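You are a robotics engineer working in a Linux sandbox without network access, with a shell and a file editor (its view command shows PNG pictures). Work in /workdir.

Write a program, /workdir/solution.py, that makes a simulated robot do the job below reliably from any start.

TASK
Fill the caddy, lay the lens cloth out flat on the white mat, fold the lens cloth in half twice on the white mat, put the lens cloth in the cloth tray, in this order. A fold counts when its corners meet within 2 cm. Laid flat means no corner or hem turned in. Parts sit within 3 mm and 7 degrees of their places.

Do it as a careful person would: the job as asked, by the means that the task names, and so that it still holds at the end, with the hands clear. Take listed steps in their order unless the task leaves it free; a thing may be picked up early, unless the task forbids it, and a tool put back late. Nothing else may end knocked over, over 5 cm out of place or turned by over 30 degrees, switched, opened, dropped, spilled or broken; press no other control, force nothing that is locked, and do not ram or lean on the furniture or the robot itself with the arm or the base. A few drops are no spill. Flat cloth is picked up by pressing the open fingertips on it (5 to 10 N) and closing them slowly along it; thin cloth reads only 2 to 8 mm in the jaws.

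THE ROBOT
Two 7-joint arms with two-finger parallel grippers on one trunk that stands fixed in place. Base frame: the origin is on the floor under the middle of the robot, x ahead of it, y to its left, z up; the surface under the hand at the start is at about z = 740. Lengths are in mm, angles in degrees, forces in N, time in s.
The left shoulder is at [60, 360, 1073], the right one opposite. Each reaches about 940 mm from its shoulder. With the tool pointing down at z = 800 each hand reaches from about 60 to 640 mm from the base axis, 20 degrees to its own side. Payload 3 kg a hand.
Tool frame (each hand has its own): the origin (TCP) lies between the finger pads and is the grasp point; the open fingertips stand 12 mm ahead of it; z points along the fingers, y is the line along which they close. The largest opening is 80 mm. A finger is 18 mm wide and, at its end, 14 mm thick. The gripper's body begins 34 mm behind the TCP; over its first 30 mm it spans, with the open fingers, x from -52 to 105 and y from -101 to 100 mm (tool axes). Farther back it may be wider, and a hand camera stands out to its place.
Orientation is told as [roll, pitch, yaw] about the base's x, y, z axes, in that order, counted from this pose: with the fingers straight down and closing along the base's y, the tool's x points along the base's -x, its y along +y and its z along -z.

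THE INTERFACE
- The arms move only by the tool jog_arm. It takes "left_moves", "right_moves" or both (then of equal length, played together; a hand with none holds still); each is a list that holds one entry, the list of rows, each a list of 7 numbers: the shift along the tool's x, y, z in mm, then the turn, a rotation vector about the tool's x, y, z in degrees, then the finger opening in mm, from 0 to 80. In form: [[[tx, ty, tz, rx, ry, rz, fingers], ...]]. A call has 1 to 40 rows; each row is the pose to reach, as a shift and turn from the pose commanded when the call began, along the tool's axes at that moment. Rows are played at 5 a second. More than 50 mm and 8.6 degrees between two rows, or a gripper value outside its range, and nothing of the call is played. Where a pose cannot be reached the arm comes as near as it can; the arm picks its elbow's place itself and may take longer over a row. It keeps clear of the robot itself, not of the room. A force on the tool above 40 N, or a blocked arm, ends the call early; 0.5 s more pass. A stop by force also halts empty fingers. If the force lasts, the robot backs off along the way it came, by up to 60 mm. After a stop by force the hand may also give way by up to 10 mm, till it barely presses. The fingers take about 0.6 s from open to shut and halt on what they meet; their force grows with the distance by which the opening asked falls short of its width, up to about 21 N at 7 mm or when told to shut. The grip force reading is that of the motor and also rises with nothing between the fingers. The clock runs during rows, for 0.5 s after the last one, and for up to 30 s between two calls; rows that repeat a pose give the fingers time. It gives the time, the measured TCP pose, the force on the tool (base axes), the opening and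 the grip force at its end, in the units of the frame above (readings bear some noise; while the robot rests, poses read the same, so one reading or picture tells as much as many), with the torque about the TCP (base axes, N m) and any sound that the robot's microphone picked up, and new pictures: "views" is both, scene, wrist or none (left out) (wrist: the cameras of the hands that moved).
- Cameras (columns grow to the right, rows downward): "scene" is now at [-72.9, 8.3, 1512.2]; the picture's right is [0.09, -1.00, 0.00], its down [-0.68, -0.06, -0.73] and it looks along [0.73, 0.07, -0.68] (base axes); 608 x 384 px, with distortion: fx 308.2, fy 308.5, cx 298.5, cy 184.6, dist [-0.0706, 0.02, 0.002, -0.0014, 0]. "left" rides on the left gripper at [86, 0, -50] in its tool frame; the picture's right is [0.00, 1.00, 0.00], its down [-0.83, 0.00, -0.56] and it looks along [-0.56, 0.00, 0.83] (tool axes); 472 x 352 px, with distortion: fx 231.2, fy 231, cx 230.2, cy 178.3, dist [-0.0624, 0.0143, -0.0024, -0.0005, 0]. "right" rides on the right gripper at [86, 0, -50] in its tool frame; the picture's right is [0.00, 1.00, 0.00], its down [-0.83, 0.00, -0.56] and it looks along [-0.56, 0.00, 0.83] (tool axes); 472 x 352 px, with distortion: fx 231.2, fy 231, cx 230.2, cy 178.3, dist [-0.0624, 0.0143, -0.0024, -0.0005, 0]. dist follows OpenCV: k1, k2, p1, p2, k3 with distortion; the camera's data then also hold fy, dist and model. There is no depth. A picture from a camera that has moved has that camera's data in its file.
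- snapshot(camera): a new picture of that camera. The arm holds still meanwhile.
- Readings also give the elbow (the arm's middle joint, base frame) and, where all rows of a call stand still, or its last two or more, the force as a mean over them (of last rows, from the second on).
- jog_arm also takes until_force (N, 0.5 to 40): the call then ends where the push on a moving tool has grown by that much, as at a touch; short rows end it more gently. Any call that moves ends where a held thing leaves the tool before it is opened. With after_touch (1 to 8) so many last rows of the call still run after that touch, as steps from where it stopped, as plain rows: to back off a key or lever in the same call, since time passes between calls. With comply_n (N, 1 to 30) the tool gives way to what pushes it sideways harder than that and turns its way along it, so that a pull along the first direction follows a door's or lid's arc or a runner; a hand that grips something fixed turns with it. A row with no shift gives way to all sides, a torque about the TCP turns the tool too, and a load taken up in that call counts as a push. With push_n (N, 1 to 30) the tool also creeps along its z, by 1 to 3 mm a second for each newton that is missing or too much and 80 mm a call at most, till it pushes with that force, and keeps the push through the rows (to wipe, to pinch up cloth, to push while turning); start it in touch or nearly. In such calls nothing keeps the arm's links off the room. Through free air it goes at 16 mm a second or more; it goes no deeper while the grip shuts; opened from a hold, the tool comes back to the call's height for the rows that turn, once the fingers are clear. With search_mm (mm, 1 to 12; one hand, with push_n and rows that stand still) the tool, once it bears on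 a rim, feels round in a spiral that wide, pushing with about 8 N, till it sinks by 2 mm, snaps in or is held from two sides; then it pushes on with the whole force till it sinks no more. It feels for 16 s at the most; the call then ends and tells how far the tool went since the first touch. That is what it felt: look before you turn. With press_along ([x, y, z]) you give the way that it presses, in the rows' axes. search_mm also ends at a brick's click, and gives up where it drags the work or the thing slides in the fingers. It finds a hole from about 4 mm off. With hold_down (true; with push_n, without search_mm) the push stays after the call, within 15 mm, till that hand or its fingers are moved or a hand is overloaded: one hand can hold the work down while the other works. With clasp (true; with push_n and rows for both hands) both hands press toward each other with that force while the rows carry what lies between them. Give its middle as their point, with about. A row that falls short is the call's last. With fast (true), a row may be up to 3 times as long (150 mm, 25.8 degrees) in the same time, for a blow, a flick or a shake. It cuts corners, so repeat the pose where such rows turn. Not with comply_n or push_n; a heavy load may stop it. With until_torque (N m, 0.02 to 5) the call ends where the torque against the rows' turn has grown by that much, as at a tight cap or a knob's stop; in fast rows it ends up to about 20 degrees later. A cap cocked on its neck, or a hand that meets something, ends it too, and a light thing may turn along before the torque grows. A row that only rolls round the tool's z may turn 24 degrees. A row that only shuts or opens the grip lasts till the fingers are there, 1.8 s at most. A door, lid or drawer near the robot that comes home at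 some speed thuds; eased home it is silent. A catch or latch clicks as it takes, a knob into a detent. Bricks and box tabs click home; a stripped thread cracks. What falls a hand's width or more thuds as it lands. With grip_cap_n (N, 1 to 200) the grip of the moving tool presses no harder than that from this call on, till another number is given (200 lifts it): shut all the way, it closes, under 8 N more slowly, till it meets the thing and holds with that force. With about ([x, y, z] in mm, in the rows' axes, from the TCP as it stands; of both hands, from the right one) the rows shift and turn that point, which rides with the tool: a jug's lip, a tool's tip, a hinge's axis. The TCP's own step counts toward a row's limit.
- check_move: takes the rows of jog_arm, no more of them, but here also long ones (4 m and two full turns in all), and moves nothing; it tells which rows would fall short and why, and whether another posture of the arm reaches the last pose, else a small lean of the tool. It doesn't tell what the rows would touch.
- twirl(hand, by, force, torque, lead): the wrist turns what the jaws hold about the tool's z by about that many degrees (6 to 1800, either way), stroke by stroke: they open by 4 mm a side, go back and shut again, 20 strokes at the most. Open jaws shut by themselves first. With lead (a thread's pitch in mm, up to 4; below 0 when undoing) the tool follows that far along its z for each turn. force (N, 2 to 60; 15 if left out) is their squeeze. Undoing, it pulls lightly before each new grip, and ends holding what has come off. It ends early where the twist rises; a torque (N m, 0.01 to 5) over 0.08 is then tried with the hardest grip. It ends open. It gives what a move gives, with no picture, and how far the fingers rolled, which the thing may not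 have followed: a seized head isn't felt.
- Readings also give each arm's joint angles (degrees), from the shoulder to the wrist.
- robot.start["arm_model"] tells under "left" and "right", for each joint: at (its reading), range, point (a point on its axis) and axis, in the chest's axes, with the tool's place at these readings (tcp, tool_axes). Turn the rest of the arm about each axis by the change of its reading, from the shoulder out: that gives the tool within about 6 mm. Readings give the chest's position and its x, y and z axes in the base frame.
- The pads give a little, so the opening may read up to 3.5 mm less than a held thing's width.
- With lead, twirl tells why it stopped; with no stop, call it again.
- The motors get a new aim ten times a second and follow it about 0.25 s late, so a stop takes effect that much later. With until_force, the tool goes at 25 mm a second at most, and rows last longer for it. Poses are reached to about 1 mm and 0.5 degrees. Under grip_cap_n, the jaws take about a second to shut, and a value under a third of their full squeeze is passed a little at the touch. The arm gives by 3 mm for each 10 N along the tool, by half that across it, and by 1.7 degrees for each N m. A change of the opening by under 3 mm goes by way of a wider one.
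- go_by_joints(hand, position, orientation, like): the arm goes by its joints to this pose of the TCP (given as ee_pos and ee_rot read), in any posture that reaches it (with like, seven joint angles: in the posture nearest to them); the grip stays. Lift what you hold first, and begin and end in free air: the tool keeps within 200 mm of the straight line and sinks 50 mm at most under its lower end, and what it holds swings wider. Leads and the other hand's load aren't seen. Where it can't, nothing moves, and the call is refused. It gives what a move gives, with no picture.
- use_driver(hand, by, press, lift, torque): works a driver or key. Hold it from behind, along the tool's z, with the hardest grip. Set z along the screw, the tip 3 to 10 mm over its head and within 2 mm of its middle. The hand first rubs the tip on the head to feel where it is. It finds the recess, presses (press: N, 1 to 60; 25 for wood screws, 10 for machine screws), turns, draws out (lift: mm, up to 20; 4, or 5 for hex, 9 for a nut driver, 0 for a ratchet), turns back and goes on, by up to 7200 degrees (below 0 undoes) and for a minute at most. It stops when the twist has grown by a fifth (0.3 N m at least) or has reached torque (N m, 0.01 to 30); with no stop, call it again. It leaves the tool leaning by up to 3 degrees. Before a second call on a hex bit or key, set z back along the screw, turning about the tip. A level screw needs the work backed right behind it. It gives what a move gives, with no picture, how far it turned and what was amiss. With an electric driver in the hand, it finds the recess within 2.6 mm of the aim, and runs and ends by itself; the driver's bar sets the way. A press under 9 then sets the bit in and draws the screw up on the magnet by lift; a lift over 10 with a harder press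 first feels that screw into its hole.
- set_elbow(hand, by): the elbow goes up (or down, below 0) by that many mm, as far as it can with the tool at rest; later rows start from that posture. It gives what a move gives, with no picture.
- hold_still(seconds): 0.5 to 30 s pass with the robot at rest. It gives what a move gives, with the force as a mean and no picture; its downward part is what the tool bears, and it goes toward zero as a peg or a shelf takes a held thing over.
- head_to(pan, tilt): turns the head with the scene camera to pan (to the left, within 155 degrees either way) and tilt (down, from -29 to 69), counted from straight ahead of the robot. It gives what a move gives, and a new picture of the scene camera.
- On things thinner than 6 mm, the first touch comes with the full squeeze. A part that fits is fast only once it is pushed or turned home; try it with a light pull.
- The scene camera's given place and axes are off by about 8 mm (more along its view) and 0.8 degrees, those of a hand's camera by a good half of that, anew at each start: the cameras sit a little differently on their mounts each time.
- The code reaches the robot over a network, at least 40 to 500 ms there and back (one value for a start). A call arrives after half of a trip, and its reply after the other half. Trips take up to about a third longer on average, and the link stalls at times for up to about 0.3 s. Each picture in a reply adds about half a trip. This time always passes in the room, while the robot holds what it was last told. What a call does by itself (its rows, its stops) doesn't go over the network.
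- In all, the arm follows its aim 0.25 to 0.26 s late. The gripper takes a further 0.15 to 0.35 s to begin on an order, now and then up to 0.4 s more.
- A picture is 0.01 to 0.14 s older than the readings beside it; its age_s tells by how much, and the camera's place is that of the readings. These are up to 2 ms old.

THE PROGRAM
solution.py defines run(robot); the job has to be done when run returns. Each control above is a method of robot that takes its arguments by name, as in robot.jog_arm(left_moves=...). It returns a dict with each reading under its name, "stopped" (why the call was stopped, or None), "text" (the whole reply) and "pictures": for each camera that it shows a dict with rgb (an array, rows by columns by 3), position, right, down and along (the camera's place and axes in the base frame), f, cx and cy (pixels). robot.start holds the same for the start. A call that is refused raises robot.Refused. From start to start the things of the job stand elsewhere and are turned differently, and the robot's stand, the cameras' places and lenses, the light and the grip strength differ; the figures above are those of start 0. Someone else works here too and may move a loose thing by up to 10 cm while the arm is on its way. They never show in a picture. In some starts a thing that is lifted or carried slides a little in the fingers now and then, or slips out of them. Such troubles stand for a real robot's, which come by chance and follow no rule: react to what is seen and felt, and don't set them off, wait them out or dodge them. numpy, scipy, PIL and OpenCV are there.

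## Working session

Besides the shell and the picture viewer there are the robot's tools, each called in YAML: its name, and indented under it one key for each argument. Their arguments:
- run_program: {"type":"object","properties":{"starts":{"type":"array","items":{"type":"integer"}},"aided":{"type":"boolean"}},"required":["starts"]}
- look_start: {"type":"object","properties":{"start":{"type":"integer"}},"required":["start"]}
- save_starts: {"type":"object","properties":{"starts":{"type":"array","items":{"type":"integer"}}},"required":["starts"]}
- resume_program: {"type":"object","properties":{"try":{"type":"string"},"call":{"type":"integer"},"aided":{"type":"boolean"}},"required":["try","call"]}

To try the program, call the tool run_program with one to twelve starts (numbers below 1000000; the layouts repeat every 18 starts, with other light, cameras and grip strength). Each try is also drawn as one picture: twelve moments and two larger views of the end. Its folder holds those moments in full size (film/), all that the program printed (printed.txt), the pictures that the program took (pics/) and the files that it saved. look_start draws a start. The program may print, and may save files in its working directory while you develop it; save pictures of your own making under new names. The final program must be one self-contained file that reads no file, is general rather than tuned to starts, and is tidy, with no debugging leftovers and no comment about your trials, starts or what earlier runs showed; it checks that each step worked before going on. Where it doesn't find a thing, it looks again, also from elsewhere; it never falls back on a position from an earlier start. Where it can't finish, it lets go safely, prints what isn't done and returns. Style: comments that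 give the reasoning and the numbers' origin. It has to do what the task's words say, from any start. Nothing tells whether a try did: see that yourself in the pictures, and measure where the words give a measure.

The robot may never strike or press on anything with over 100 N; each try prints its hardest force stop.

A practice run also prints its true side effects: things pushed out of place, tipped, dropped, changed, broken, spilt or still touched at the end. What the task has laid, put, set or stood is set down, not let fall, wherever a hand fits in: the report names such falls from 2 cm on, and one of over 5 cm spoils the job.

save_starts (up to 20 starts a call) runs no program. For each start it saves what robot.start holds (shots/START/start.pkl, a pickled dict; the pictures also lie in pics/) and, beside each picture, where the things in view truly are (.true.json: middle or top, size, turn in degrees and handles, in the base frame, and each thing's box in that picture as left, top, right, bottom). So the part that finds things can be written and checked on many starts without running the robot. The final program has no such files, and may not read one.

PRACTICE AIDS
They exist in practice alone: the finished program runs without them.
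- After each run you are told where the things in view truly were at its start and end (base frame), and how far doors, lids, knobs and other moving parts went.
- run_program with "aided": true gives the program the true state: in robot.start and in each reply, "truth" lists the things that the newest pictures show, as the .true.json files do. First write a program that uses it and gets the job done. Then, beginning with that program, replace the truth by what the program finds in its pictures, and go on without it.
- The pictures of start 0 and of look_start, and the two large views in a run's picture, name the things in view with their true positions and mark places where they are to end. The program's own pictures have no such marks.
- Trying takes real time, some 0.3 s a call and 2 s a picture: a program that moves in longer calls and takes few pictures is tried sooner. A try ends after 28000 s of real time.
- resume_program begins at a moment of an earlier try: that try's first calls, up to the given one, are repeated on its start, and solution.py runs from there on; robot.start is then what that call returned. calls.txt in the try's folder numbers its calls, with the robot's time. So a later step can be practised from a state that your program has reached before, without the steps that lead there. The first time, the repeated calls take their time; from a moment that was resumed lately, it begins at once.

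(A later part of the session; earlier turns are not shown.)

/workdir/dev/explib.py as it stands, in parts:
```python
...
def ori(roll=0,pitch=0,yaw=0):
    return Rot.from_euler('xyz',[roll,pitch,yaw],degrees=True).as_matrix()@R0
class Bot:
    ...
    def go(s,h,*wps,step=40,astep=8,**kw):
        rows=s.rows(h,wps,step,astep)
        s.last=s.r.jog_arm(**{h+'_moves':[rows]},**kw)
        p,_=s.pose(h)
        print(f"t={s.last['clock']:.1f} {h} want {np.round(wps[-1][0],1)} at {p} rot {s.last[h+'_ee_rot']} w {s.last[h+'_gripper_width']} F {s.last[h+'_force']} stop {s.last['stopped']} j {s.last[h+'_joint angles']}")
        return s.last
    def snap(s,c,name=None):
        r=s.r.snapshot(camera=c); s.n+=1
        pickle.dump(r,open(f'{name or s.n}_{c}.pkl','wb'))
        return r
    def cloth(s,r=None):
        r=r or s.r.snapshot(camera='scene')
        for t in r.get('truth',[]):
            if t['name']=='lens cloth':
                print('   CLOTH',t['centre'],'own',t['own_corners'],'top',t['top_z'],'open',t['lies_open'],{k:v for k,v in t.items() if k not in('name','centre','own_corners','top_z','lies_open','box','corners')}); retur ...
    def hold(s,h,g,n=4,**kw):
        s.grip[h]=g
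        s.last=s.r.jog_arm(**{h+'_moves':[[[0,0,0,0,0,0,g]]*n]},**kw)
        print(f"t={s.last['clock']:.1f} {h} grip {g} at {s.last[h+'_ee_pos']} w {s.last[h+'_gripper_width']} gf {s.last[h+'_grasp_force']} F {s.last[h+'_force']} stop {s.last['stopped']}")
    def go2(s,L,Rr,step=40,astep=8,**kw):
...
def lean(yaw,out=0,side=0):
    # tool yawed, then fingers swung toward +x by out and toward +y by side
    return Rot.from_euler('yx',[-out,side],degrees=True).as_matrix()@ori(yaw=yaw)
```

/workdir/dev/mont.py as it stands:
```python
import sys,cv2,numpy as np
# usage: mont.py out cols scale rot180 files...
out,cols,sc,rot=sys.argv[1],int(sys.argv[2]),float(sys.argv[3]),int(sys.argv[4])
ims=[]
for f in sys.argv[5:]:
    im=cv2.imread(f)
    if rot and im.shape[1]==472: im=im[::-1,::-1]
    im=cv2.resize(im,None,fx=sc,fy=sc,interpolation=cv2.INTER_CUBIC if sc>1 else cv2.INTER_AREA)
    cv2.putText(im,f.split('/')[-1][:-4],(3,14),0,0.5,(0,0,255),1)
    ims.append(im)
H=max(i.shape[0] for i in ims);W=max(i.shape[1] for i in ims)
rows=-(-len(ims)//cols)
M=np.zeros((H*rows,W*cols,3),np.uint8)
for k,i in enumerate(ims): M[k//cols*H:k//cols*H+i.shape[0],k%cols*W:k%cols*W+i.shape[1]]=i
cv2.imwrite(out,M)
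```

View /workdir/tmp/a.png

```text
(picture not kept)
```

```bash
cd /workdir; R=runs/006_start0; cut -c1-200 $R/printed.txt | head -24; cat $R/calls.txt | tr '\n' ';' | tail -c 900; python3 dev/mont.py tmp/a.png 3 1.4 1 $R/pics/055_right.png $R/pics/057_right.png $R/pics/060_right.png
```

```text
t=52.4 left want [ 620  100 1250] at [ 619.9   99.6 1249.3] rot [-0.3, 0.1, -59.4] w 1.9 F [0.4, -0.6, 0.3] stop None j [-2.6, 14.5, 33.4, 75.8, -7.7, 92.3, -29.7]
   CLOTH [628.0, 79.0, 1063.0] own [[615.0, 107.0, 1230.0], [649.0, 104.0, 989.0], [643.0, 107.0, 885.0], [617.0, 25.0, 1026.0]] top 1255.0 open 0.12 {}
t=56.2 right want [ 617.   -30.3 1070. ] at [ 617.2  -29.2 1070.6] rot [-0.3, -60.1, 90.3] w 49.8 F [0.3, 0.4, 0.9] stop None j [24.9, 12.3, -5.8, 113.5, 74.9, 59.1, -116.2]
t=57.6 right want [ 617.   39. 1030.] at [ 617.3   38.3 1029.7] rot [-0.4, -60.2, 90.3] w 49.8 F [0.2, 0.2, 1.2] stop None j [31.4, 19.7, -5.5, 108.9, 80.7, 53.5, -118.1]
t=59.9 right grip 0 at [617.6, 38.4, 1029.2] w 2.3 gf 21.4 F [-0.2, 0.5, -0.7] stop None
t=62.3 left want [ 700  200 1120] at [699.8, 199.7, 1120.9] rot [0.4, -0.1, -89.7] w 1.9 F [-0.2, 0.3, 0.0] stop None j [-12.  21.  31.  86. -11.  75. -69.]
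t=62.3 right want [ 700    0 1120] at [699.7, -0.1, 1119.9] rot [0.2, -19.9, 89.7] w 2.3 F [0.3, 0.7, -0.5] stop None j [ 38.  30. -17.  74.  28.  72. -74.]
   CLOTH [691.0, 46.0, 1075.0] own [[700.0, 209.0, 1102.0], [707.0, 39.0, 1019.0], [681.0, -32.0, 956.0], [700.0, -10.0, 1123.0]] top 1149.0 open 0.19 {}
t=63.5 left want [ 700  210 1120] at [699.7, 210.4, 1120.4] rot [-0.1, -0.1, -90.2] w 1.9 F [0.2, -1.1, -0.7] stop None j [-12.  21.  31.  87. -11.  76. -71.]
t=63.5 right want [ 700  -10 1120] at [699.8, -11.0, 1120.8] rot [-0.1, -0.1, 90.1] w 2.3 F [0.1, 0.2, -0.7] stop None j [ 42.  37. -21.  60.  13.  85. -67.]
t=64.3 left want [ 700  218 1120] at [700.5, 218.3, 1119.3] rot [-0.1, 0.1, -90.1] w 1.9 F [-0.8, -0.4, 1.6] stop None j [-13.  20.  31.  87. -11.  76. -71.]
t=64.3 right want [ 700  -18 1120] at [700.5, -17.2, 1119.3] rot [-0.1, -0.2, 90.1] w 2.3 F [-0.1, 0.1, 0.0] stop None j [ 41.  36. -21.  62.  12.  84. -67.]
t=65.2 left want [ 700  224 1120] at [700.0, 223.9, 1119.7] rot [-0.2, 0.3, -90.1] w 1.9 F [-0.3, -0.5, 0.0] stop None j [-13.  20.  30.  87. -11.  76. -72.]
t=65.2 right want [ 700  -24 1120] at [700.0, -23.3, 1119.9] rot [0.3, 0.4, 90.1] w 2.3 F [-0.2, 0.4, -0.5] stop None j [ 41.  36. -21.  62.  12.  85. -68.]
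t=66.0 left want [ 700  230 1120] at [699.4, 227.7, 1121.4] rot [0.3, -0.3, -89.7] w 1.9 F [1.2, -4.1, 0.3] stop None j [-14.  19.  30.  88. -10.  75. -72.]
t=66.0 right want [ 700  -30 1120] at [698.8, -29.1, 1120.1] rot [-0.1, -0.1, 90.2] w 2.3 F [0.8, 4.1, -0.3] stop None j [ 41.  34. -21.  65.  12.  83. -68.]
   CLOTH [694.0, 31.0, 1076.0] own [[699.0, 237.0, 1102.0], [717.0, -4.0, 1007.0], [657.0, -91.0, 971.0], [698.0, -36.0, 1127.0]] top 1133.0 open 0.16 {}
t=68.0 left want [ 880  228 1030] at [879.8, 228.4, 1030.2] rot [44.8, 0.3, -90.1] w 1.9 F [-0.5, -3.9, 1.3] stop None j [ -1.  40.  11.  84. -41.  16. -50.]
t=68.0 right want [ 880  -28 1030] at [879.5, -28.4, 1030.9] rot [-45.1, 0.2, 89.8] w 2.3 F [0.5, 4.1, 0.7] stop None j [ 42.  55. -30.  62.   5.  26. -61.]
   CLOTH [894.0, 31.0, 990.0] own [[893.0, 237.0, 1017.0], [930.0, -3.0, 931.0], [880.0, -83.0, 884.0], [875.0, -36.0, 1035.0]] top 1040.0 open 0.21 {}
t=73.1 left want [615 228 765] at [617.1, 228.3, 763.6] rot [35.1, -0.1, -89.9] w 1.9 F [0.6, -2.7, 0.8] stop None j [ 56.  54. -48. 131. -36. -33. -19.]
t=73.1 right want [615 -28 765] at [616.4, -27.7, 765.1] rot [-35.3, -0.2, 89.9] w 2.5 F [0.0, 3.0, -0.7] stop None j [ 67.  52. -33. 119.  10. -10. -49.]
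   CLOTH [655.0, 31.0, 753.0] own [[627.0, 237.0, 748.0], [722.0, -8.0, 756.0], [730.0, -103.0, 741.0], [612.0, -34.0, 770.0]] top 776.0 open 0.34 {}
t=74.7 left want [615 228 765] at [615.2, 229.5, 765.8] rot [35.2, -0.1, -89.8] w 18.9 F [1.8, 1.3, 3.2] stop None j [ 57.  54. -48. 132. -35. -33. -19.]
jog_arm;20 29.5 s snapshot;21 32.0 s jog_arm;22 32.1 s snapshot;23 34.1 s jog_arm;24 34.1 s snapshot;25 36.3 s jog_arm;26 38.9 s jog_arm;27 39.0 s snapshot;28 42.6 s jog_arm;29 42.6 s snapshot;30 44.4 s jog_arm;31 44.5 s snapshot;32 44.6 s snapshot;33 46.4 s jog_arm;34 46.4 s snapshot;35 46.5 s snapshot;36 48.3 s jog_arm;37 48.4 s snapshot;38 48.5 s snapshot;39 48.6 s snapshot;40 52.4 s jog_arm;41 54.4 s hold_still;42 54.5 s snapshot;43 56.2 s jog_arm;44 56.2 s snapshot;45 57.6 s jog_arm;46 57.7 s snapshot;47 59.9 s jog_arm;48 59.9 s snapshot;49 62.3 s jog_arm;50 62.3 s snapshot;51 63.5 s jog_arm;52 64.3 s jog_arm;53 65.2 s jog_arm;54 66.0 s jog_arm;55 66.0 s snapshot;56 68.0 s jog_arm;57 68.1 s snapshot;58 73.1 s jog_arm;59 73.1 s snapshot;60 73.2 s snapshot;61 73.3 s snapshot;62 74.7 s jog_arm;63 74.8 s snapshot;64 77.4 s jog_arm;65 77.5 s snapshot;66 80.8 s jog_arm;67 80.8 s snapshot;
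```

View /workdir/tmp/a.png

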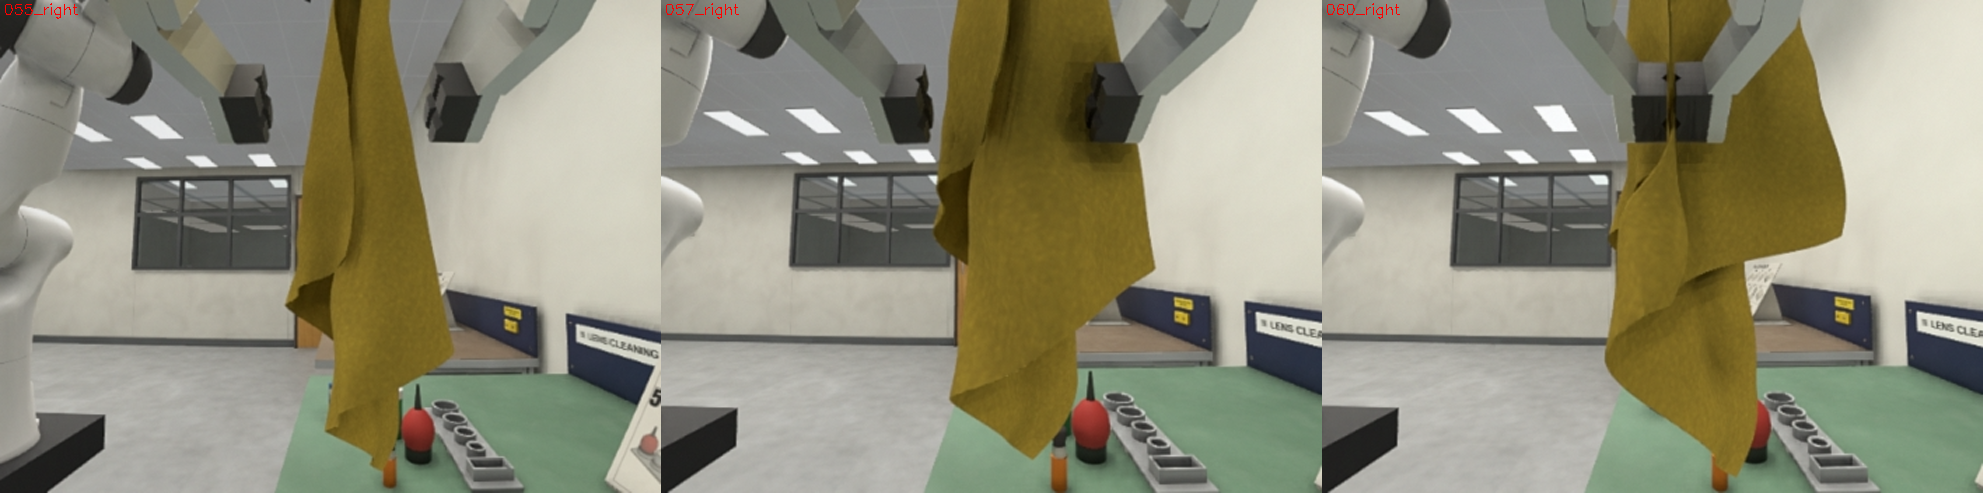

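```bash
cd /workdir; cat dev/explib.py > solution.py; cat >> solution.py <<'E'
def run(robot):
    b=Bot(robot); t0=time.time(); b.grip['left']=0
    b.go('left',([620,100,1250],ori(yaw=-90)))
    robot.hold_still(seconds=1)
    t=b.cloth()
    c=np.array(t['own_corners'][2])
    R=ori(yaw=90,pitch=-60)
    g=c+[0,3,18]
    b.go('right',(g-R[:,2]*80,R,60))
    b.snap('right')
    b.go('right',(g,R),step=20)
    b.hold('right',0,4)
    b.snap('right')
    b.go2([([720,260,1050],ori(yaw=-90))],[([720,-60,1050],ori(yaw=90))],step=30)
    b.cloth()
    for d in (170,176,182,188,194):
        b.go2([([720,100+d,1050],ori(yaw=-90))],[([720,100-d,1050],ori(yaw=90))],step=25)
        if abs(b.last['left_force'][1])>1.8: break
    b.cloth(); b.snap('left')
    def both(x,z,out): return ([x,100+d-2,z],lean(-90,out)),([x,100-d+2,z],lean(90,out))
    W=[both(780,970,10),both(770,930,10),both(680,820,10),both(600,775,10),both(580,765,10)]
    b.go2(*zip(*W),step=22); b.cloth()
    b.hold('right',25,3)
    b.go('right',([570,100-d-30,800],None),([640,30,930],ori(yaw=20)))
    t=b.cloth(b.snap('right'))
    print(time.time()-t0)
E
```

```text
(no output)
```

resume_program:
  try: "runs/005_start0"
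  call: 39
  aided: true

```text
start 0: the program ran to its end; ended at 77 s after 22 calls; force stops 0; side effects: clean cloth is still touched; picture: runs/007_start0/film.png
truly, at the start (base frame, mm): air blower middle [728.0, 377.0, 794.0], turned 11.0 degrees; fluid bottle middle [697.0, 539.0, 782.0], turned 88.0 degrees; swab tube middle [704.0, 437.0, 780.0], turned -103.0 degrees; dust brush middle [677.0, 316.0, 773.0], turned 123.0 degrees; tissue pack middle [609.0, 508.0, 770.0], turned -55.0 degrees; lens cloth middle [636.0, -218.0, 760.0], its own corners [[706.0, -206.0, 741.0], [669.0, -293.0, 753.0], [651.0, -304.0, 744.0], [641.0, -154.0, 741.0]], 22% lying open; white mat top [740.0, 100.0, 742.0], turned -90.0 degrees; clean tray top [850.0, -239.0, 744.0], turned -83.0 degrees; cloth tray middle [850.0, -239.0, 750.0], turned -83.0 degrees
truly, at the end (base frame, mm): air blower middle [728.0, 377.0, 794.0], turned 11.0 degrees; dust brush middle [677.0, 316.0, 773.0], turned 123.0 degrees; tissue pack middle [609.0, 508.0, 770.0], turned -55.0 degrees; lens cloth middle [617.0, 107.0, 747.0], its own corners [[584.0, 301.0, 746.0], [731.0, 134.0, 743.0], [576.0, -85.0, 742.0], [722.0, 99.0, 748.0]], 44% lying open; white mat top [740.0, 100.0, 742.0], turned -90.0 degrees; clean tray top [850.0, -239.0, 744.0], turned -83.0 degrees; caddy middle [810.0, 415.0, 752.0], turned -90.0 degrees; cloth tray middle [850.0, -239.0, 750.0], turned -83.0 degrees; leaflet middle [1070.0, 106.0, 873.0], turned -85.0 degrees
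] stop None j [-15.  24.  27.  92. -11.  67. -76.]
t=64.6 right want [ 720  -70 1050] at [719.8, -69.8, 1049.9] rot [0.3, 0.2, 89.9] w 1.7 F [-0.1, 0.6, 0.3] stop None j [ 45.  37. -30.  73.  18.  75. -75.]
t=65.4 left want [ 720  276 1050] at [720.1, 276.4, 1050.0] rot [-0.3, -0.2, -90.1] w 1.8 F [-0.6, -0.7, -0.9] stop None j [-15.  24.  27.  92. -11.  67. -76.]
t=65.4 right want [ 720  -76 1050] at [720.6, -75.6, 1049.9] rot [-0.1, -0.3, 89.9] w 1.7 F [0.2, -0.1, 0.2] stop None j [ 44.  36. -30.  75.  18.  74. -76.]
t=66.3 left want [ 720  282 1050] at [719.6, 282.4, 1049.9] rot [0.1, 0.3, -89.6] w 1.8 F [0.4, -0.3, -0.1] stop None j [-16.  23.  26.  92. -12.  67. -76.]
t=66.3 right want [ 720  -82 1050] at [720.2, -82.6, 1050.4] rot [0.1, 0.0, 90.3] w 1.7 F [-0.3, -0.1, -0.3] stop None j [ 44.  36. -30.  75.  18.  74. -76.]
t=67.1 left want [ 720  288 1050] at [720.6, 288.3, 1050.4] rot [0.2, -0.2, -90.0] w 1.8 F [-0.2, -1.2, -0.3] stop None j [-16.  23.  27.  92. -11.  66. -77.]
t=67.1 right want [ 720  -88 1050] at [719.8, -87.8, 1050.3] rot [0.1, -0.1, 89.8] w 1.7 F [0.1, 0.6, 1.3] stop None j [ 44.  35. -30.  76.  18.  74. -76.]
t=67.9 left want [ 720  294 1050] at [720.0, 293.6, 1049.7] rot [-0.4, 0.3, -90.0] w 1.8 F [-0.2, -0.4, 0.7] stop None j [-16.  24.  26.  92. -11.  67. -78.]
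t=67.9 right want [ 720  -94 1050] at [720.2, -93.9, 1049.2] rot [0.1, -0.1, 89.8] w 1.7 F [-0.2, 0.6, -0.4] stop None j [ 44.  34. -30.  77.  18.  73. -77.]
   CLOTH [717.0, 102.0, 1007.0] own [[720.0, 302.0, 1031.0], [709.0, 134.0, 897.0], [720.0, -91.0, 1023.0], [719.0, 93.0, 902.0]] top 1058.0 open 0.17 {}
t=72.8 left want [580 292 765] at [581.1, 291.4, 765.0] rot [10.0, -0.1, -90.1] w 1.8 F [0.8, -0.1, -0.5] stop None j [ -6.  31.   8. 134. -36.   7. -54.]
t=72.8 right want [580 -92 765] at [580.6, -93.1, 765.8] rot [-10.2, 0.1, 90.3] w 1.7 F [0.2, 1.4, 0.7] stop None j [ 54.  39. -22. 122.  30.  15. -82.]
   CLOTH [619.0, 103.0, 751.0] own [[584.0, 300.0, 747.0], [732.0, 134.0, 743.0], [585.0, -91.0, 741.0], [722.0, 98.0, 748.0]] top 777.0 open 0.39 {}
t=74.5 right grip 25 at [580.7, -93.6, 765.0] w 25.0 gf 0.0 F [-1.0, 0.5, 0.7] stop None
t=77.2 right want [640  30 930] at [640.3  30.  929.7] rot [-0.5, 0.3, 19.8] w 25.0 F [0.4, -1.6, -0.1] stop None j [67.5, 43.9, -43.4, 87.8, 32.2, 61.8, -3.4]
   CLOTH [617.0, 107.0, 747.0] own [[584.0, 300.0, 746.0], [731.0, 134.0, 743.0], [576.0, -85.0, 742.0], [722.0, 98.0, 748.0]] top 771.0 open 0.44 {}
93.42309975624084
```

```bash
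cd /workdir; R=$(ls -d runs/* | tail -1); echo $R; tail -1 $R/calls.txt; grep CLOTH $R/printed.txt; python3 dev/mont.py tmp/a.png 4 0.8 1 $(ls $R/pics/*.png | tail -n 8)
```

```text
runs/007_start0
61 77.3 s snapshot
   CLOTH [616.0, 77.0, 1063.0] own [[620.0, 109.0, 1231.0], [646.0, 92.0, 989.0], [639.0, 96.0, 884.0], [584.0, 34.0, 1026.0]] top 1255.0 open 0.11 {}
   CLOTH [720.0, 104.0, 972.0] own [[721.0, 267.0, 1031.0], [673.0, 106.0, 848.0], [720.0, -58.0, 1025.0], [716.0, 101.0, 873.0]] top 1056.0 open 0.23 {}
   CLOTH [717.0, 102.0, 1007.0] own [[720.0, 302.0, 1031.0], [709.0, 134.0, 897.0], [720.0, -91.0, 1023.0], [719.0, 93.0, 902.0]] top 1058.0 open 0.17 {}
   CLOTH [619.0, 103.0, 751.0] own [[584.0, 300.0, 747.0], [732.0, 134.0, 743.0], [585.0, -91.0, 741.0], [722.0, 98.0, 748.0]] top 777.0 open 0.39 {}
   CLOTH [617.0, 107.0, 747.0] own [[584.0, 300.0, 746.0], [731.0, 134.0, 743.0], [576.0, -85.0, 742.0], [722.0, 98.0, 748.0]] top 771.0 open 0.44 {}
```

View /workdir/tmp/a.png

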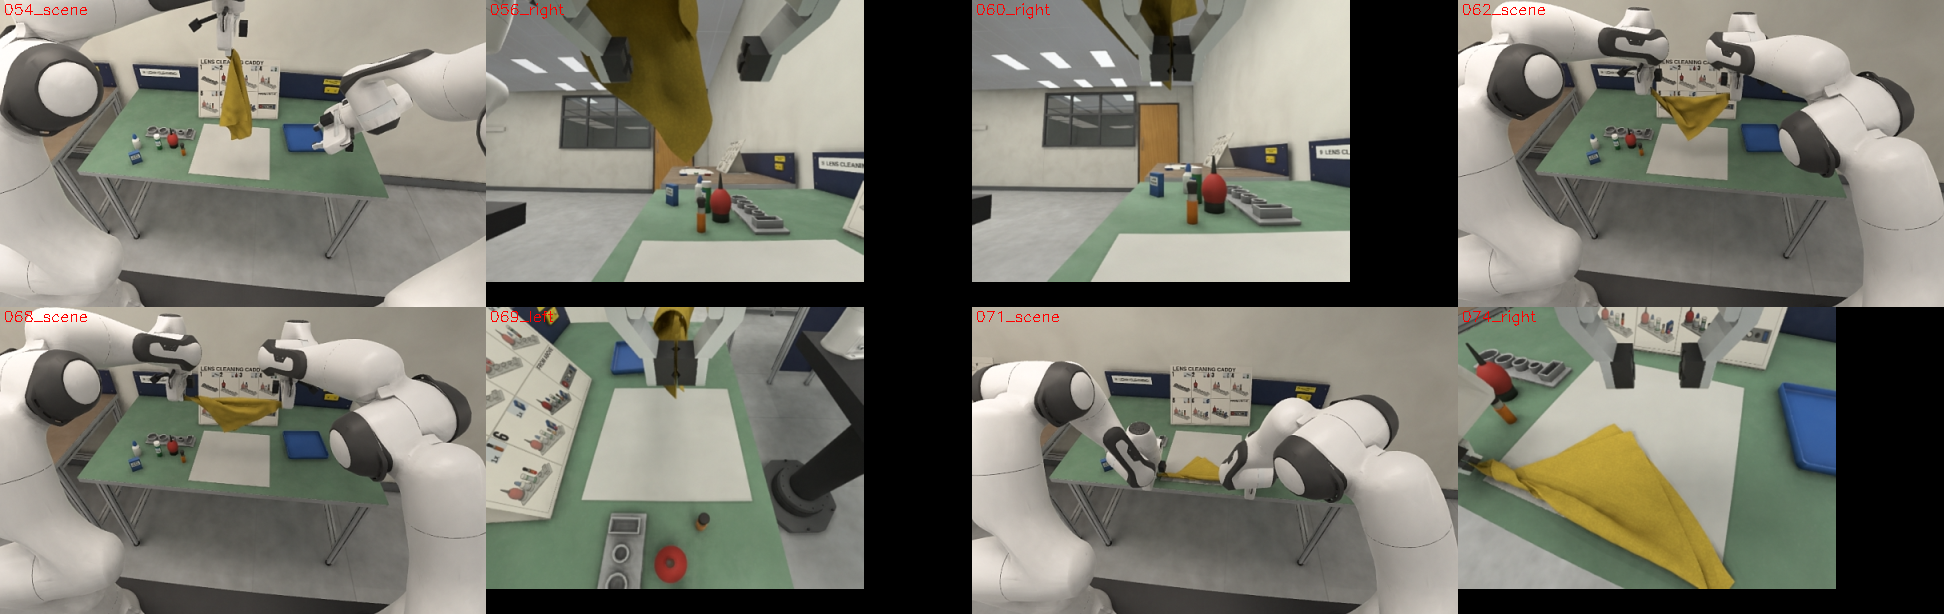

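```bash
cd /workdir; cat dev/explib.py > solution.py; cat >> solution.py <<'E'
def run(robot):
    b=Bot(robot); t0=time.time(); b.grip['left']=0
    R=ori(yaw=0)
    b.go('right',([690,100,790],lean(0,8),30))
    b.go('right',([690,100,765],lean(0,8),30))
    b.go('right',([690,100,745],None),step=4,until_force=3)
    print(b.last['text'][:200])
    b.snap('right')
    b.last=robot.jog_arm(right_moves=[[[0,0,0,0,0,0,g] for g in (30,30,26,22,18,14,10,6,2,0,0,0)]],push_n=4)
    print(b.last['text']); b.grip['right']=0
    b.snap('right')
    b.go('right',([690,100,850],None),step=20)
    b.cloth(b.snap('right'))
    b.go('right',([650,50,1050],None),step=30)
    b.cloth()
    print(time.time()-t0)
E
```

```text
(no output)
```

resume_program:
  try: "runs/007_start0"
  call: 61
  aided: true

```text
start 0: the program ran to its end; ended at 89 s after 10 calls; force stops 0; side effects: clean cloth is still touched; picture: runs/008_start0/film.png
truly, at the start (base frame, mm): air blower middle [728.0, 377.0, 794.0], turned 11.0 degrees; fluid bottle middle [697.0, 539.0, 782.0], turned 88.0 degrees; swab tube middle [704.0, 437.0, 780.0], turned -103.0 degrees; dust brush middle [677.0, 316.0, 773.0], turned 123.0 degrees; tissue pack middle [609.0, 508.0, 770.0], turned -55.0 degrees; lens cloth middle [636.0, -218.0, 760.0], its own corners [[706.0, -206.0, 741.0], [669.0, -293.0, 753.0], [651.0, -304.0, 744.0], [641.0, -154.0, 741.0]], 22% lying open; white mat top [740.0, 100.0, 742.0], turned -90.0 degrees; clean tray top [850.0, -239.0, 744.0], turned -83.0 degrees; cloth tray middle [850.0, -239.0, 750.0], turned -83.0 degrees
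truly, at the end (base frame, mm): air blower middle [728.0, 377.0, 794.0], turned 11.0 degrees; swab tube middle [704.0, 437.0, 780.0], turned -103.0 degrees; dust brush middle [677.0, 316.0, 773.0], turned 123.0 degrees; tissue pack middle [609.0, 508.0, 770.0], turned -55.0 degrees; lens cloth middle [618.0, 109.0, 747.0], its own corners [[584.0, 300.0, 746.0], [731.0, 134.0, 743.0], [575.0, -85.0, 742.0], [726.0, 107.0, 749.0]], 44% lying open; white mat top [740.0, 100.0, 742.0], turned -90.0 degrees; clean tray top [850.0, -239.0, 744.0], turned -83.0 degrees; caddy middle [810.0, 415.0, 752.0], turned -90.0 degrees
t=78.9 right want [690 100 790] at [689.  102.3 791.5] rot [0.5, -8.1, -0.1] w 29.7 F [-0.5, 0.1, 1.3] stop None j [61.4, 68.7, -39.0, 65.5, 40.0, 51.7, 21.4]
t=79.8 right want [690 100 765] at [690.8  99.9 764.5] rot [0.0, -8.1, 0.0] w 29.7 F [-0.5, -0.3, -0.4] stop None j [60.1, 71.7, -37.9, 63.4, 39.9, 50.5, 21.8]
t=81.1 right want [690 100 745] at [691.3  99.4 757.4] rot [0.0, -8.1, 0.0] w 29.7 F [-0.5, -1.4, 1.2] stop stopped in row 4 (right hand): the force on the tool changed by as much as was asked; the commanded pose now lies on the row's line, as far along as the tool got j [59.7, 72.5, -37.5, 62.7, 39.8, 50.2, 22.0]
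clock: 81.1
left_ee_pos: [581.1, 291.6, 764.9]
left_ee_rot: [10.0, -0.1, -90.1]
left_force: [-0.4, -0.4, 0.9]
left_torque: [0.01, 0.03, 0.02]
left_gripper_width: 1.9
left_grasp_force: 20.5
left_joint 
clock: 84.8
left_ee_pos: [581.1, 291.6, 765.0]
left_ee_rot: [10.0, -0.1, -90.1]
left_force: [-0.3, -0.9, 0.3]
left_mean force: [0.13, -0.11, -0.05]
left_torque: [-0.02, 0.04, -0.01]
left_gripper_width: 1.9
left_grasp_force: 21.0
left_joint angles: [-6.0, 30.8, 8.2, 133.7, -36.3, 7.1, -53.8]
left_elbow: [291.3, 372.8, 1302.1]
right_ee_pos: [691.7, 99.2, 757.1]
right_ee_rot: [-0.1, -8.2, 0.1]
right_force: [-1.0, -1.5, 3.8]
right_mean force: [-0.45, -0.68, 3.66]
right_torque: [-0.01, 0.01, 0.03]
right_gripper_width: 0.0
right_grasp_force: 16.0
right_joint angles: [59.7, 72.6, -37.5, 62.6, 39.7, 50.1, 22.1]
right_elbow: [267.3, -106.7, 1104.4]
right joints allow a turn about the tool's z of: [100.0, -260.0]
chest position: [-0.2, -0.1, 1073.1]
chest axes: [[1.0, 0.0, 0.0001], [0.0, 1.0, 0.0], [-0.0001, 0.0, 1.0]]
head pan, tilt: [5.2, 42.9]
t=86.4 right want [690 100 850] at [689.5 100.2 848.3] rot [-0.1, -8.2, 0.1] w 0.0 F [-0.2, 0.0, -0.5] stop None j [62.3, 62.5, -39.7, 68.2, 36.1, 54.9, 22.1]
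   CLOTH [618.0, 109.0, 747.0] own [[584.0, 300.0, 746.0], [731.0, 134.0, 743.0], [575.0, -85.0, 742.0], [726.0, 107.0, 749.0]] top 771.0 open 0.44 {}
t=88.7 right want [ 650   50 1050] at [ 649.9   50.9 1049.6] rot [-0.1, -8.2, 0.1] w 0.0 F [0.2, 0.4, -0.8] stop None j [73.9, 38.5, -51.3, 83.3, 27.4, 65.2, 20.7]
   CLOTH [618.0, 109.0, 747.0] own [[584.0, 300.0, 746.0], [731.0, 134.0, 743.0], [575.0, -85.0, 742.0], [726.0, 107.0, 749.0]] top 771.0 open 0.44 {}
38.14808797836304
```

```bash
cd /workdir; R=$(ls -d runs/* | tail -1); echo $R; tail -1 $R/calls.txt; python3 dev/mont.py tmp/a.png 4 1 1 $(ls $R/pics/*.png | tail -n 4)
```

```text
runs/008_start0
71 88.7 s snapshot
```

View /workdir/tmp/a.png

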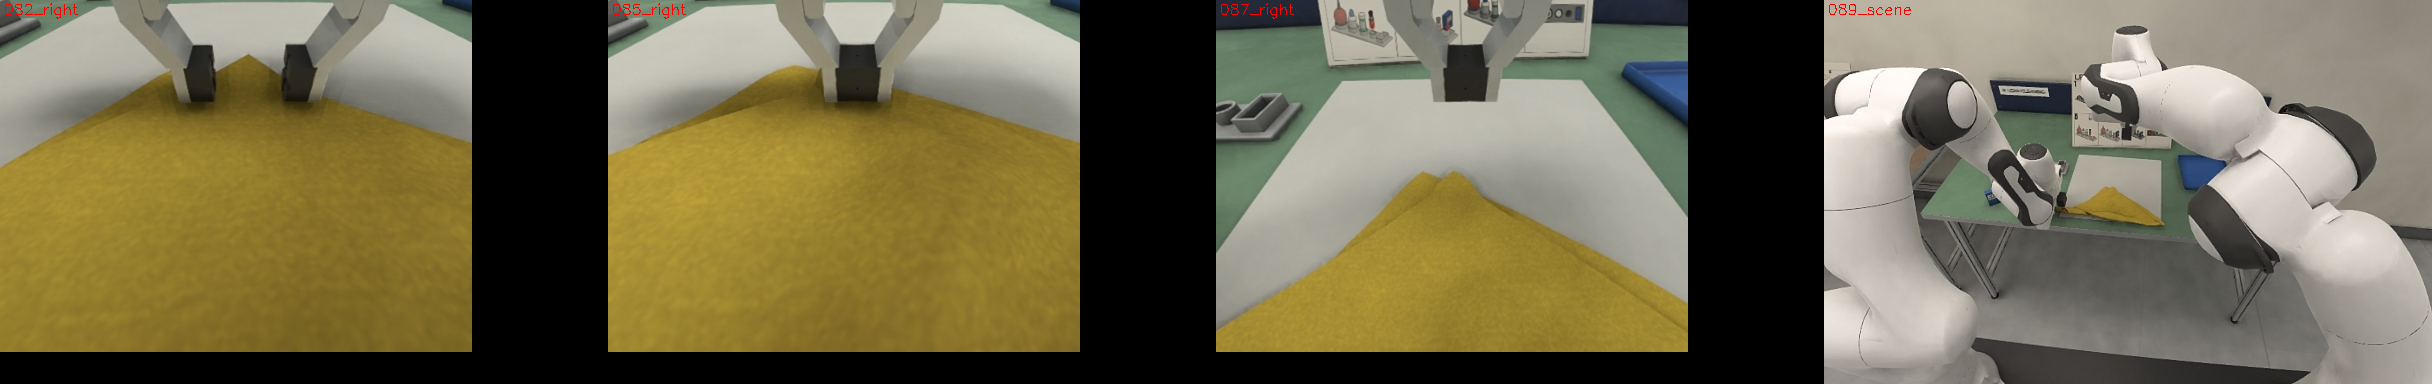

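```bash
cd /workdir; cat >> dev/explib.py <<'E'
def pinch(b,h,xy,R,w,F,rate=4,lift=50,z0=768,w1=None):
    b.go(h,([*xy,z0+25],R,w),([*xy,z0],R,w))
    b.go(h,([*xy,742],R),step=4,until_force=3)
    gs=[w,w,w]+list(np.arange(w-rate,0,-rate))+[0,0,0]
    b.last=b.r.jog_arm(**{h+'_moves':[[[0,0,0,0,0,0,float(g)] for g in gs]]},push_n=F); b.grip[h]=0
    print('PINCH',xy,w,F,rate,'->',b.last[h+'_ee_pos'],'w',b.last[h+'_gripper_width'],b.last[h+'_force'],b.last['stopped'])
    b.snap(h)
    b.go(h,([*xy,756+lift],R),step=20)
    return b.cloth(b.snap(h))
E
cat dev/explib.py > solution.py; cat >> solution.py <<'E'
def run(robot):
    b=Bot(robot); t0=time.time(); b.grip['left']=0
    R=ori(yaw=0)
    for w,F in ((30,7),(44,5),(44,8)):
        pinch(b,'right',[684,100],R,w,F)
        if b.last['right_gripper_width']>0.8:
            b.go('right',([684,100,760],R),step=20); b.hold('right',w,3); b.go('right',([684,100,800],R),step=20); b.cloth(b.snap('right'))
    print(time.time()-t0)
E
```

```text
(no output)
```

resume_program:
  try: "runs/007_start0"
  call: 61
  aided: true

```text
start 0: the program ran to its end; ended at 125 s after 30 calls; force stops 0; side effects: clean cloth is still touched; picture: runs/009_start0/film.png
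truly, at the start (base frame, mm): air blower middle [728.0, 377.0, 794.0], turned 11.0 degrees; fluid bottle middle [697.0, 539.0, 782.0], turned 88.0 degrees; swab tube middle [704.0, 437.0, 780.0], turned -103.0 degrees; dust brush middle [677.0, 316.0, 773.0], turned 123.0 degrees; tissue pack middle [609.0, 508.0, 770.0], turned -55.0 degrees; lens cloth middle [636.0, -218.0, 760.0], its own corners [[706.0, -206.0, 741.0], [669.0, -293.0, 753.0], [651.0, -304.0, 744.0], [641.0, -154.0, 741.0]], 22% lying open; white mat top [740.0, 100.0, 742.0], turned -90.0 degrees; clean tray top [850.0, -239.0, 744.0], turned -83.0 degrees; cloth tray middle [850.0, -239.0, 750.0], turned -83.0 degrees
truly, at the end (base frame, mm): dust brush middle [677.0, 316.0, 773.0], turned 123.0 degrees; tissue pack middle [609.0, 508.0, 770.0], turned -55.0 degrees; lens cloth middle [624.0, 119.0, 750.0], its own corners [[584.0, 300.0, 746.0], [732.0, 138.0, 743.0], [609.0, -70.0, 750.0], [724.0, 109.0, 760.0]], 41% lying open; white mat top [740.0, 100.0, 742.0], turned -90.0 degrees; caddy middle [810.0, 415.0, 752.0], turned -90.0 degrees; leaflet middle [1070.0, 106.0, 873.0], turned -85.0 degrees; cloth tray middle [850.0, -239.0, 750.0], turned -83.0 degrees
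commanded pose now lies on the row's line, as far along as the tool got j [53.9, 73.4, -32.7, 55.0, 36.9, 60.2, 23.0]
PINCH [684, 100] 44 5 4 -> [683.6, 100.8, 756.3] w 1.9 [-1.8, 0.0, 5.7] None
t=109.4 right want [684 100 806] at [684.6  99.1 802.2] rot [0.1, 0.2, 0.2] w 1.9 F [-0.5, 1.4, -1.3] stop None j [54.7, 68.1, -33.1, 58.0, 35.1, 62.7, 22.9]
   CLOTH [623.0, 116.0, 762.0] own [[585.0, 300.0, 746.0], [732.0, 137.0, 743.0], [586.0, -74.0, 751.0], [715.0, 112.0, 814.0]] top 814.0 open 0.4 {}
t=110.7 right want [684 100 760] at [684.3  99.6 761.2] rot [0.1, 0.2, -0.3] w 1.9 F [-0.5, 0.3, 0.9] stop None j [53.2, 72.7, -31.5, 54.8, 35.2, 60.5, 23.9]
t=112.2 right grip 44 at [683.9, 99.9, 760.7] w 44.0 gf 0.0 F [-0.1, 0.3, 0.0] stop None
t=113.2 right want [684 100 800] at [683.6  99.8 799.9] rot [0.2, -0.2, 0.2] w 44.0 F [-1.0, -0.3, -0.3] stop None j [54.6, 67.7, -32.1, 58.9, 34.1, 61.4, 23.2]
   CLOTH [621.0, 117.0, 749.0] own [[584.0, 300.0, 746.0], [732.0, 138.0, 743.0], [574.0, -76.0, 752.0], [729.0, 111.0, 753.0]] top 771.0 open 0.42 {}
t=114.2 right want [684 100 768] at [684.4  99.8 768.8] rot [0.2, 0.2, -0.3] w 44.0 F [0.4, 0.3, 1.0] stop None j [53.0, 71.6, -30.8, 55.5, 34.2, 60.6, 24.2]
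t=115.8 right want [684 100 742] at [684.2 100.4 756.5] rot [-0.1, -0.1, 0.1] w 44.0 F [-0.7, -1.4, 2.5] stop stopped in row 5 (right hand): the force on the tool changed by as much as was asked; the commanded pose now lies on the row's line, as far along as the tool got j [52.7, 73.0, -30.4, 54.5, 33.9, 59.8, 24.3]
PINCH [684, 100] 44 8 4 -> [684.6, 101.4, 756.1] w 12.9 [-0.7, 0.5, 8.5] None
t=121.3 right want [684 100 806] at [684.   99.2 801.1] rot [-0.4, 0.1, 0.1] w 2.3 F [-0.7, 1.1, -0.6] stop None j [53.6, 67.7, -30.9, 57.8, 32.2, 62.3, 24.3]
   CLOTH [626.0, 118.0, 763.0] own [[584.0, 300.0, 746.0], [732.0, 138.0, 743.0], [613.0, -68.0, 748.0], [712.0, 109.0, 818.0]] top 818.0 open 0.39 {}
t=122.6 right want [684 100 760] at [683.6  99.9 760.5] rot [-0.1, 0.3, 0.0] w 2.3 F [-0.7, 0.3, 0.0] stop None j [52.1, 72.2, -29.1, 54.8, 32.5, 60.1, 24.6]
t=124.2 right grip 44 at [683.3, 99.9, 760.0] w 44.1 gf 0.1 F [1.1, 0.2, 0.2] stop None
t=125.3 right want [684 100 800] at [683.7 100.2 799.9] rot [0.0, -0.2, 0.0] w 44.1 F [-0.6, 1.2, 0.0] stop None j [53.4, 67.1, -29.9, 58.7, 31.5, 61.0, 24.4]
   CLOTH [624.0, 119.0, 750.0] own [[584.0, 300.0, 746.0], [732.0, 138.0, 743.0], [609.0, -70.0, 750.0], [724.0, 109.0, 760.0]] top 776.0 open 0.41 {}
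164.1293168067932
```

```bash
cd /workdir; R=$(ls -d runs/* | tail -1); echo $R; tail -1 $R/calls.txt; grep -E 'PINCH|CLOTH|stopped in' $R/printed.txt | cut -c1-160; python3 dev/mont.py tmp/a.png 3 1 1 $(ls $R/pics/*.png | tail -n 9)
```

```text
runs/009_start0
91 125.4 s snapshot
t=80.7 right want [684 100 742] at [685.1 100.5 756.8] rot [0.2, -0.2, 0.0] w 29.6 F [-0.1, 0.6, 0.2] stop stopped in row 5 (right hand): the force on the tool 
PINCH [684, 100] 30 7 4 -> [685.0, 101.7, 756.2] w 1.0 [0.7, -0.6, 8.2] None
   CLOTH [619.0, 109.0, 747.0] own [[584.0, 300.0, 746.0], [731.0, 134.0, 743.0], [575.0, -85.0, 741.0], [728.0, 108.0, 749.0]] top 771.0 open 0.44 {}
   CLOTH [619.0, 109.0, 747.0] own [[584.0, 300.0, 746.0], [731.0, 134.0, 743.0], [575.0, -85.0, 741.0], [728.0, 108.0, 749.0]] top 771.0 open 0.44 {}
t=99.2 right want [684 100 742] at [683.8  99.4 756.6] rot [0.2, 0.0, 0.1] w 43.6 F [0.5, -0.7, 0.9] stop stopped in row 5 (right hand): the force on the tool c
PINCH [684, 100] 44 5 4 -> [683.6, 100.8, 756.3] w 1.9 [-1.8, 0.0, 5.7] None
   CLOTH [623.0, 116.0, 762.0] own [[585.0, 300.0, 746.0], [732.0, 137.0, 743.0], [586.0, -74.0, 751.0], [715.0, 112.0, 814.0]] top 814.0 open 0.4 {}
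   CLOTH [621.0, 117.0, 749.0] own [[584.0, 300.0, 746.0], [732.0, 138.0, 743.0], [574.0, -76.0, 752.0], [729.0, 111.0, 753.0]] top 771.0 open 0.42 {}
t=115.8 right want [684 100 742] at [684.2 100.4 756.5] rot [-0.1, -0.1, 0.1] w 44.0 F [-0.7, -1.4, 2.5] stop stopped in row 5 (right hand): the force on the to
PINCH [684, 100] 44 8 4 -> [684.6, 101.4, 756.1] w 12.9 [-0.7, 0.5, 8.5] None
   CLOTH [626.0, 118.0, 763.0] own [[584.0, 300.0, 746.0], [732.0, 138.0, 743.0], [613.0, -68.0, 748.0], [712.0, 109.0, 818.0]] top 818.0 open 0.39 {}
   CLOTH [624.0, 119.0, 750.0] own [[584.0, 300.0, 746.0], [732.0, 138.0, 743.0], [609.0, -70.0, 750.0], [724.0, 109.0, 760.0]] top 776.0 open 0.41 {}
```

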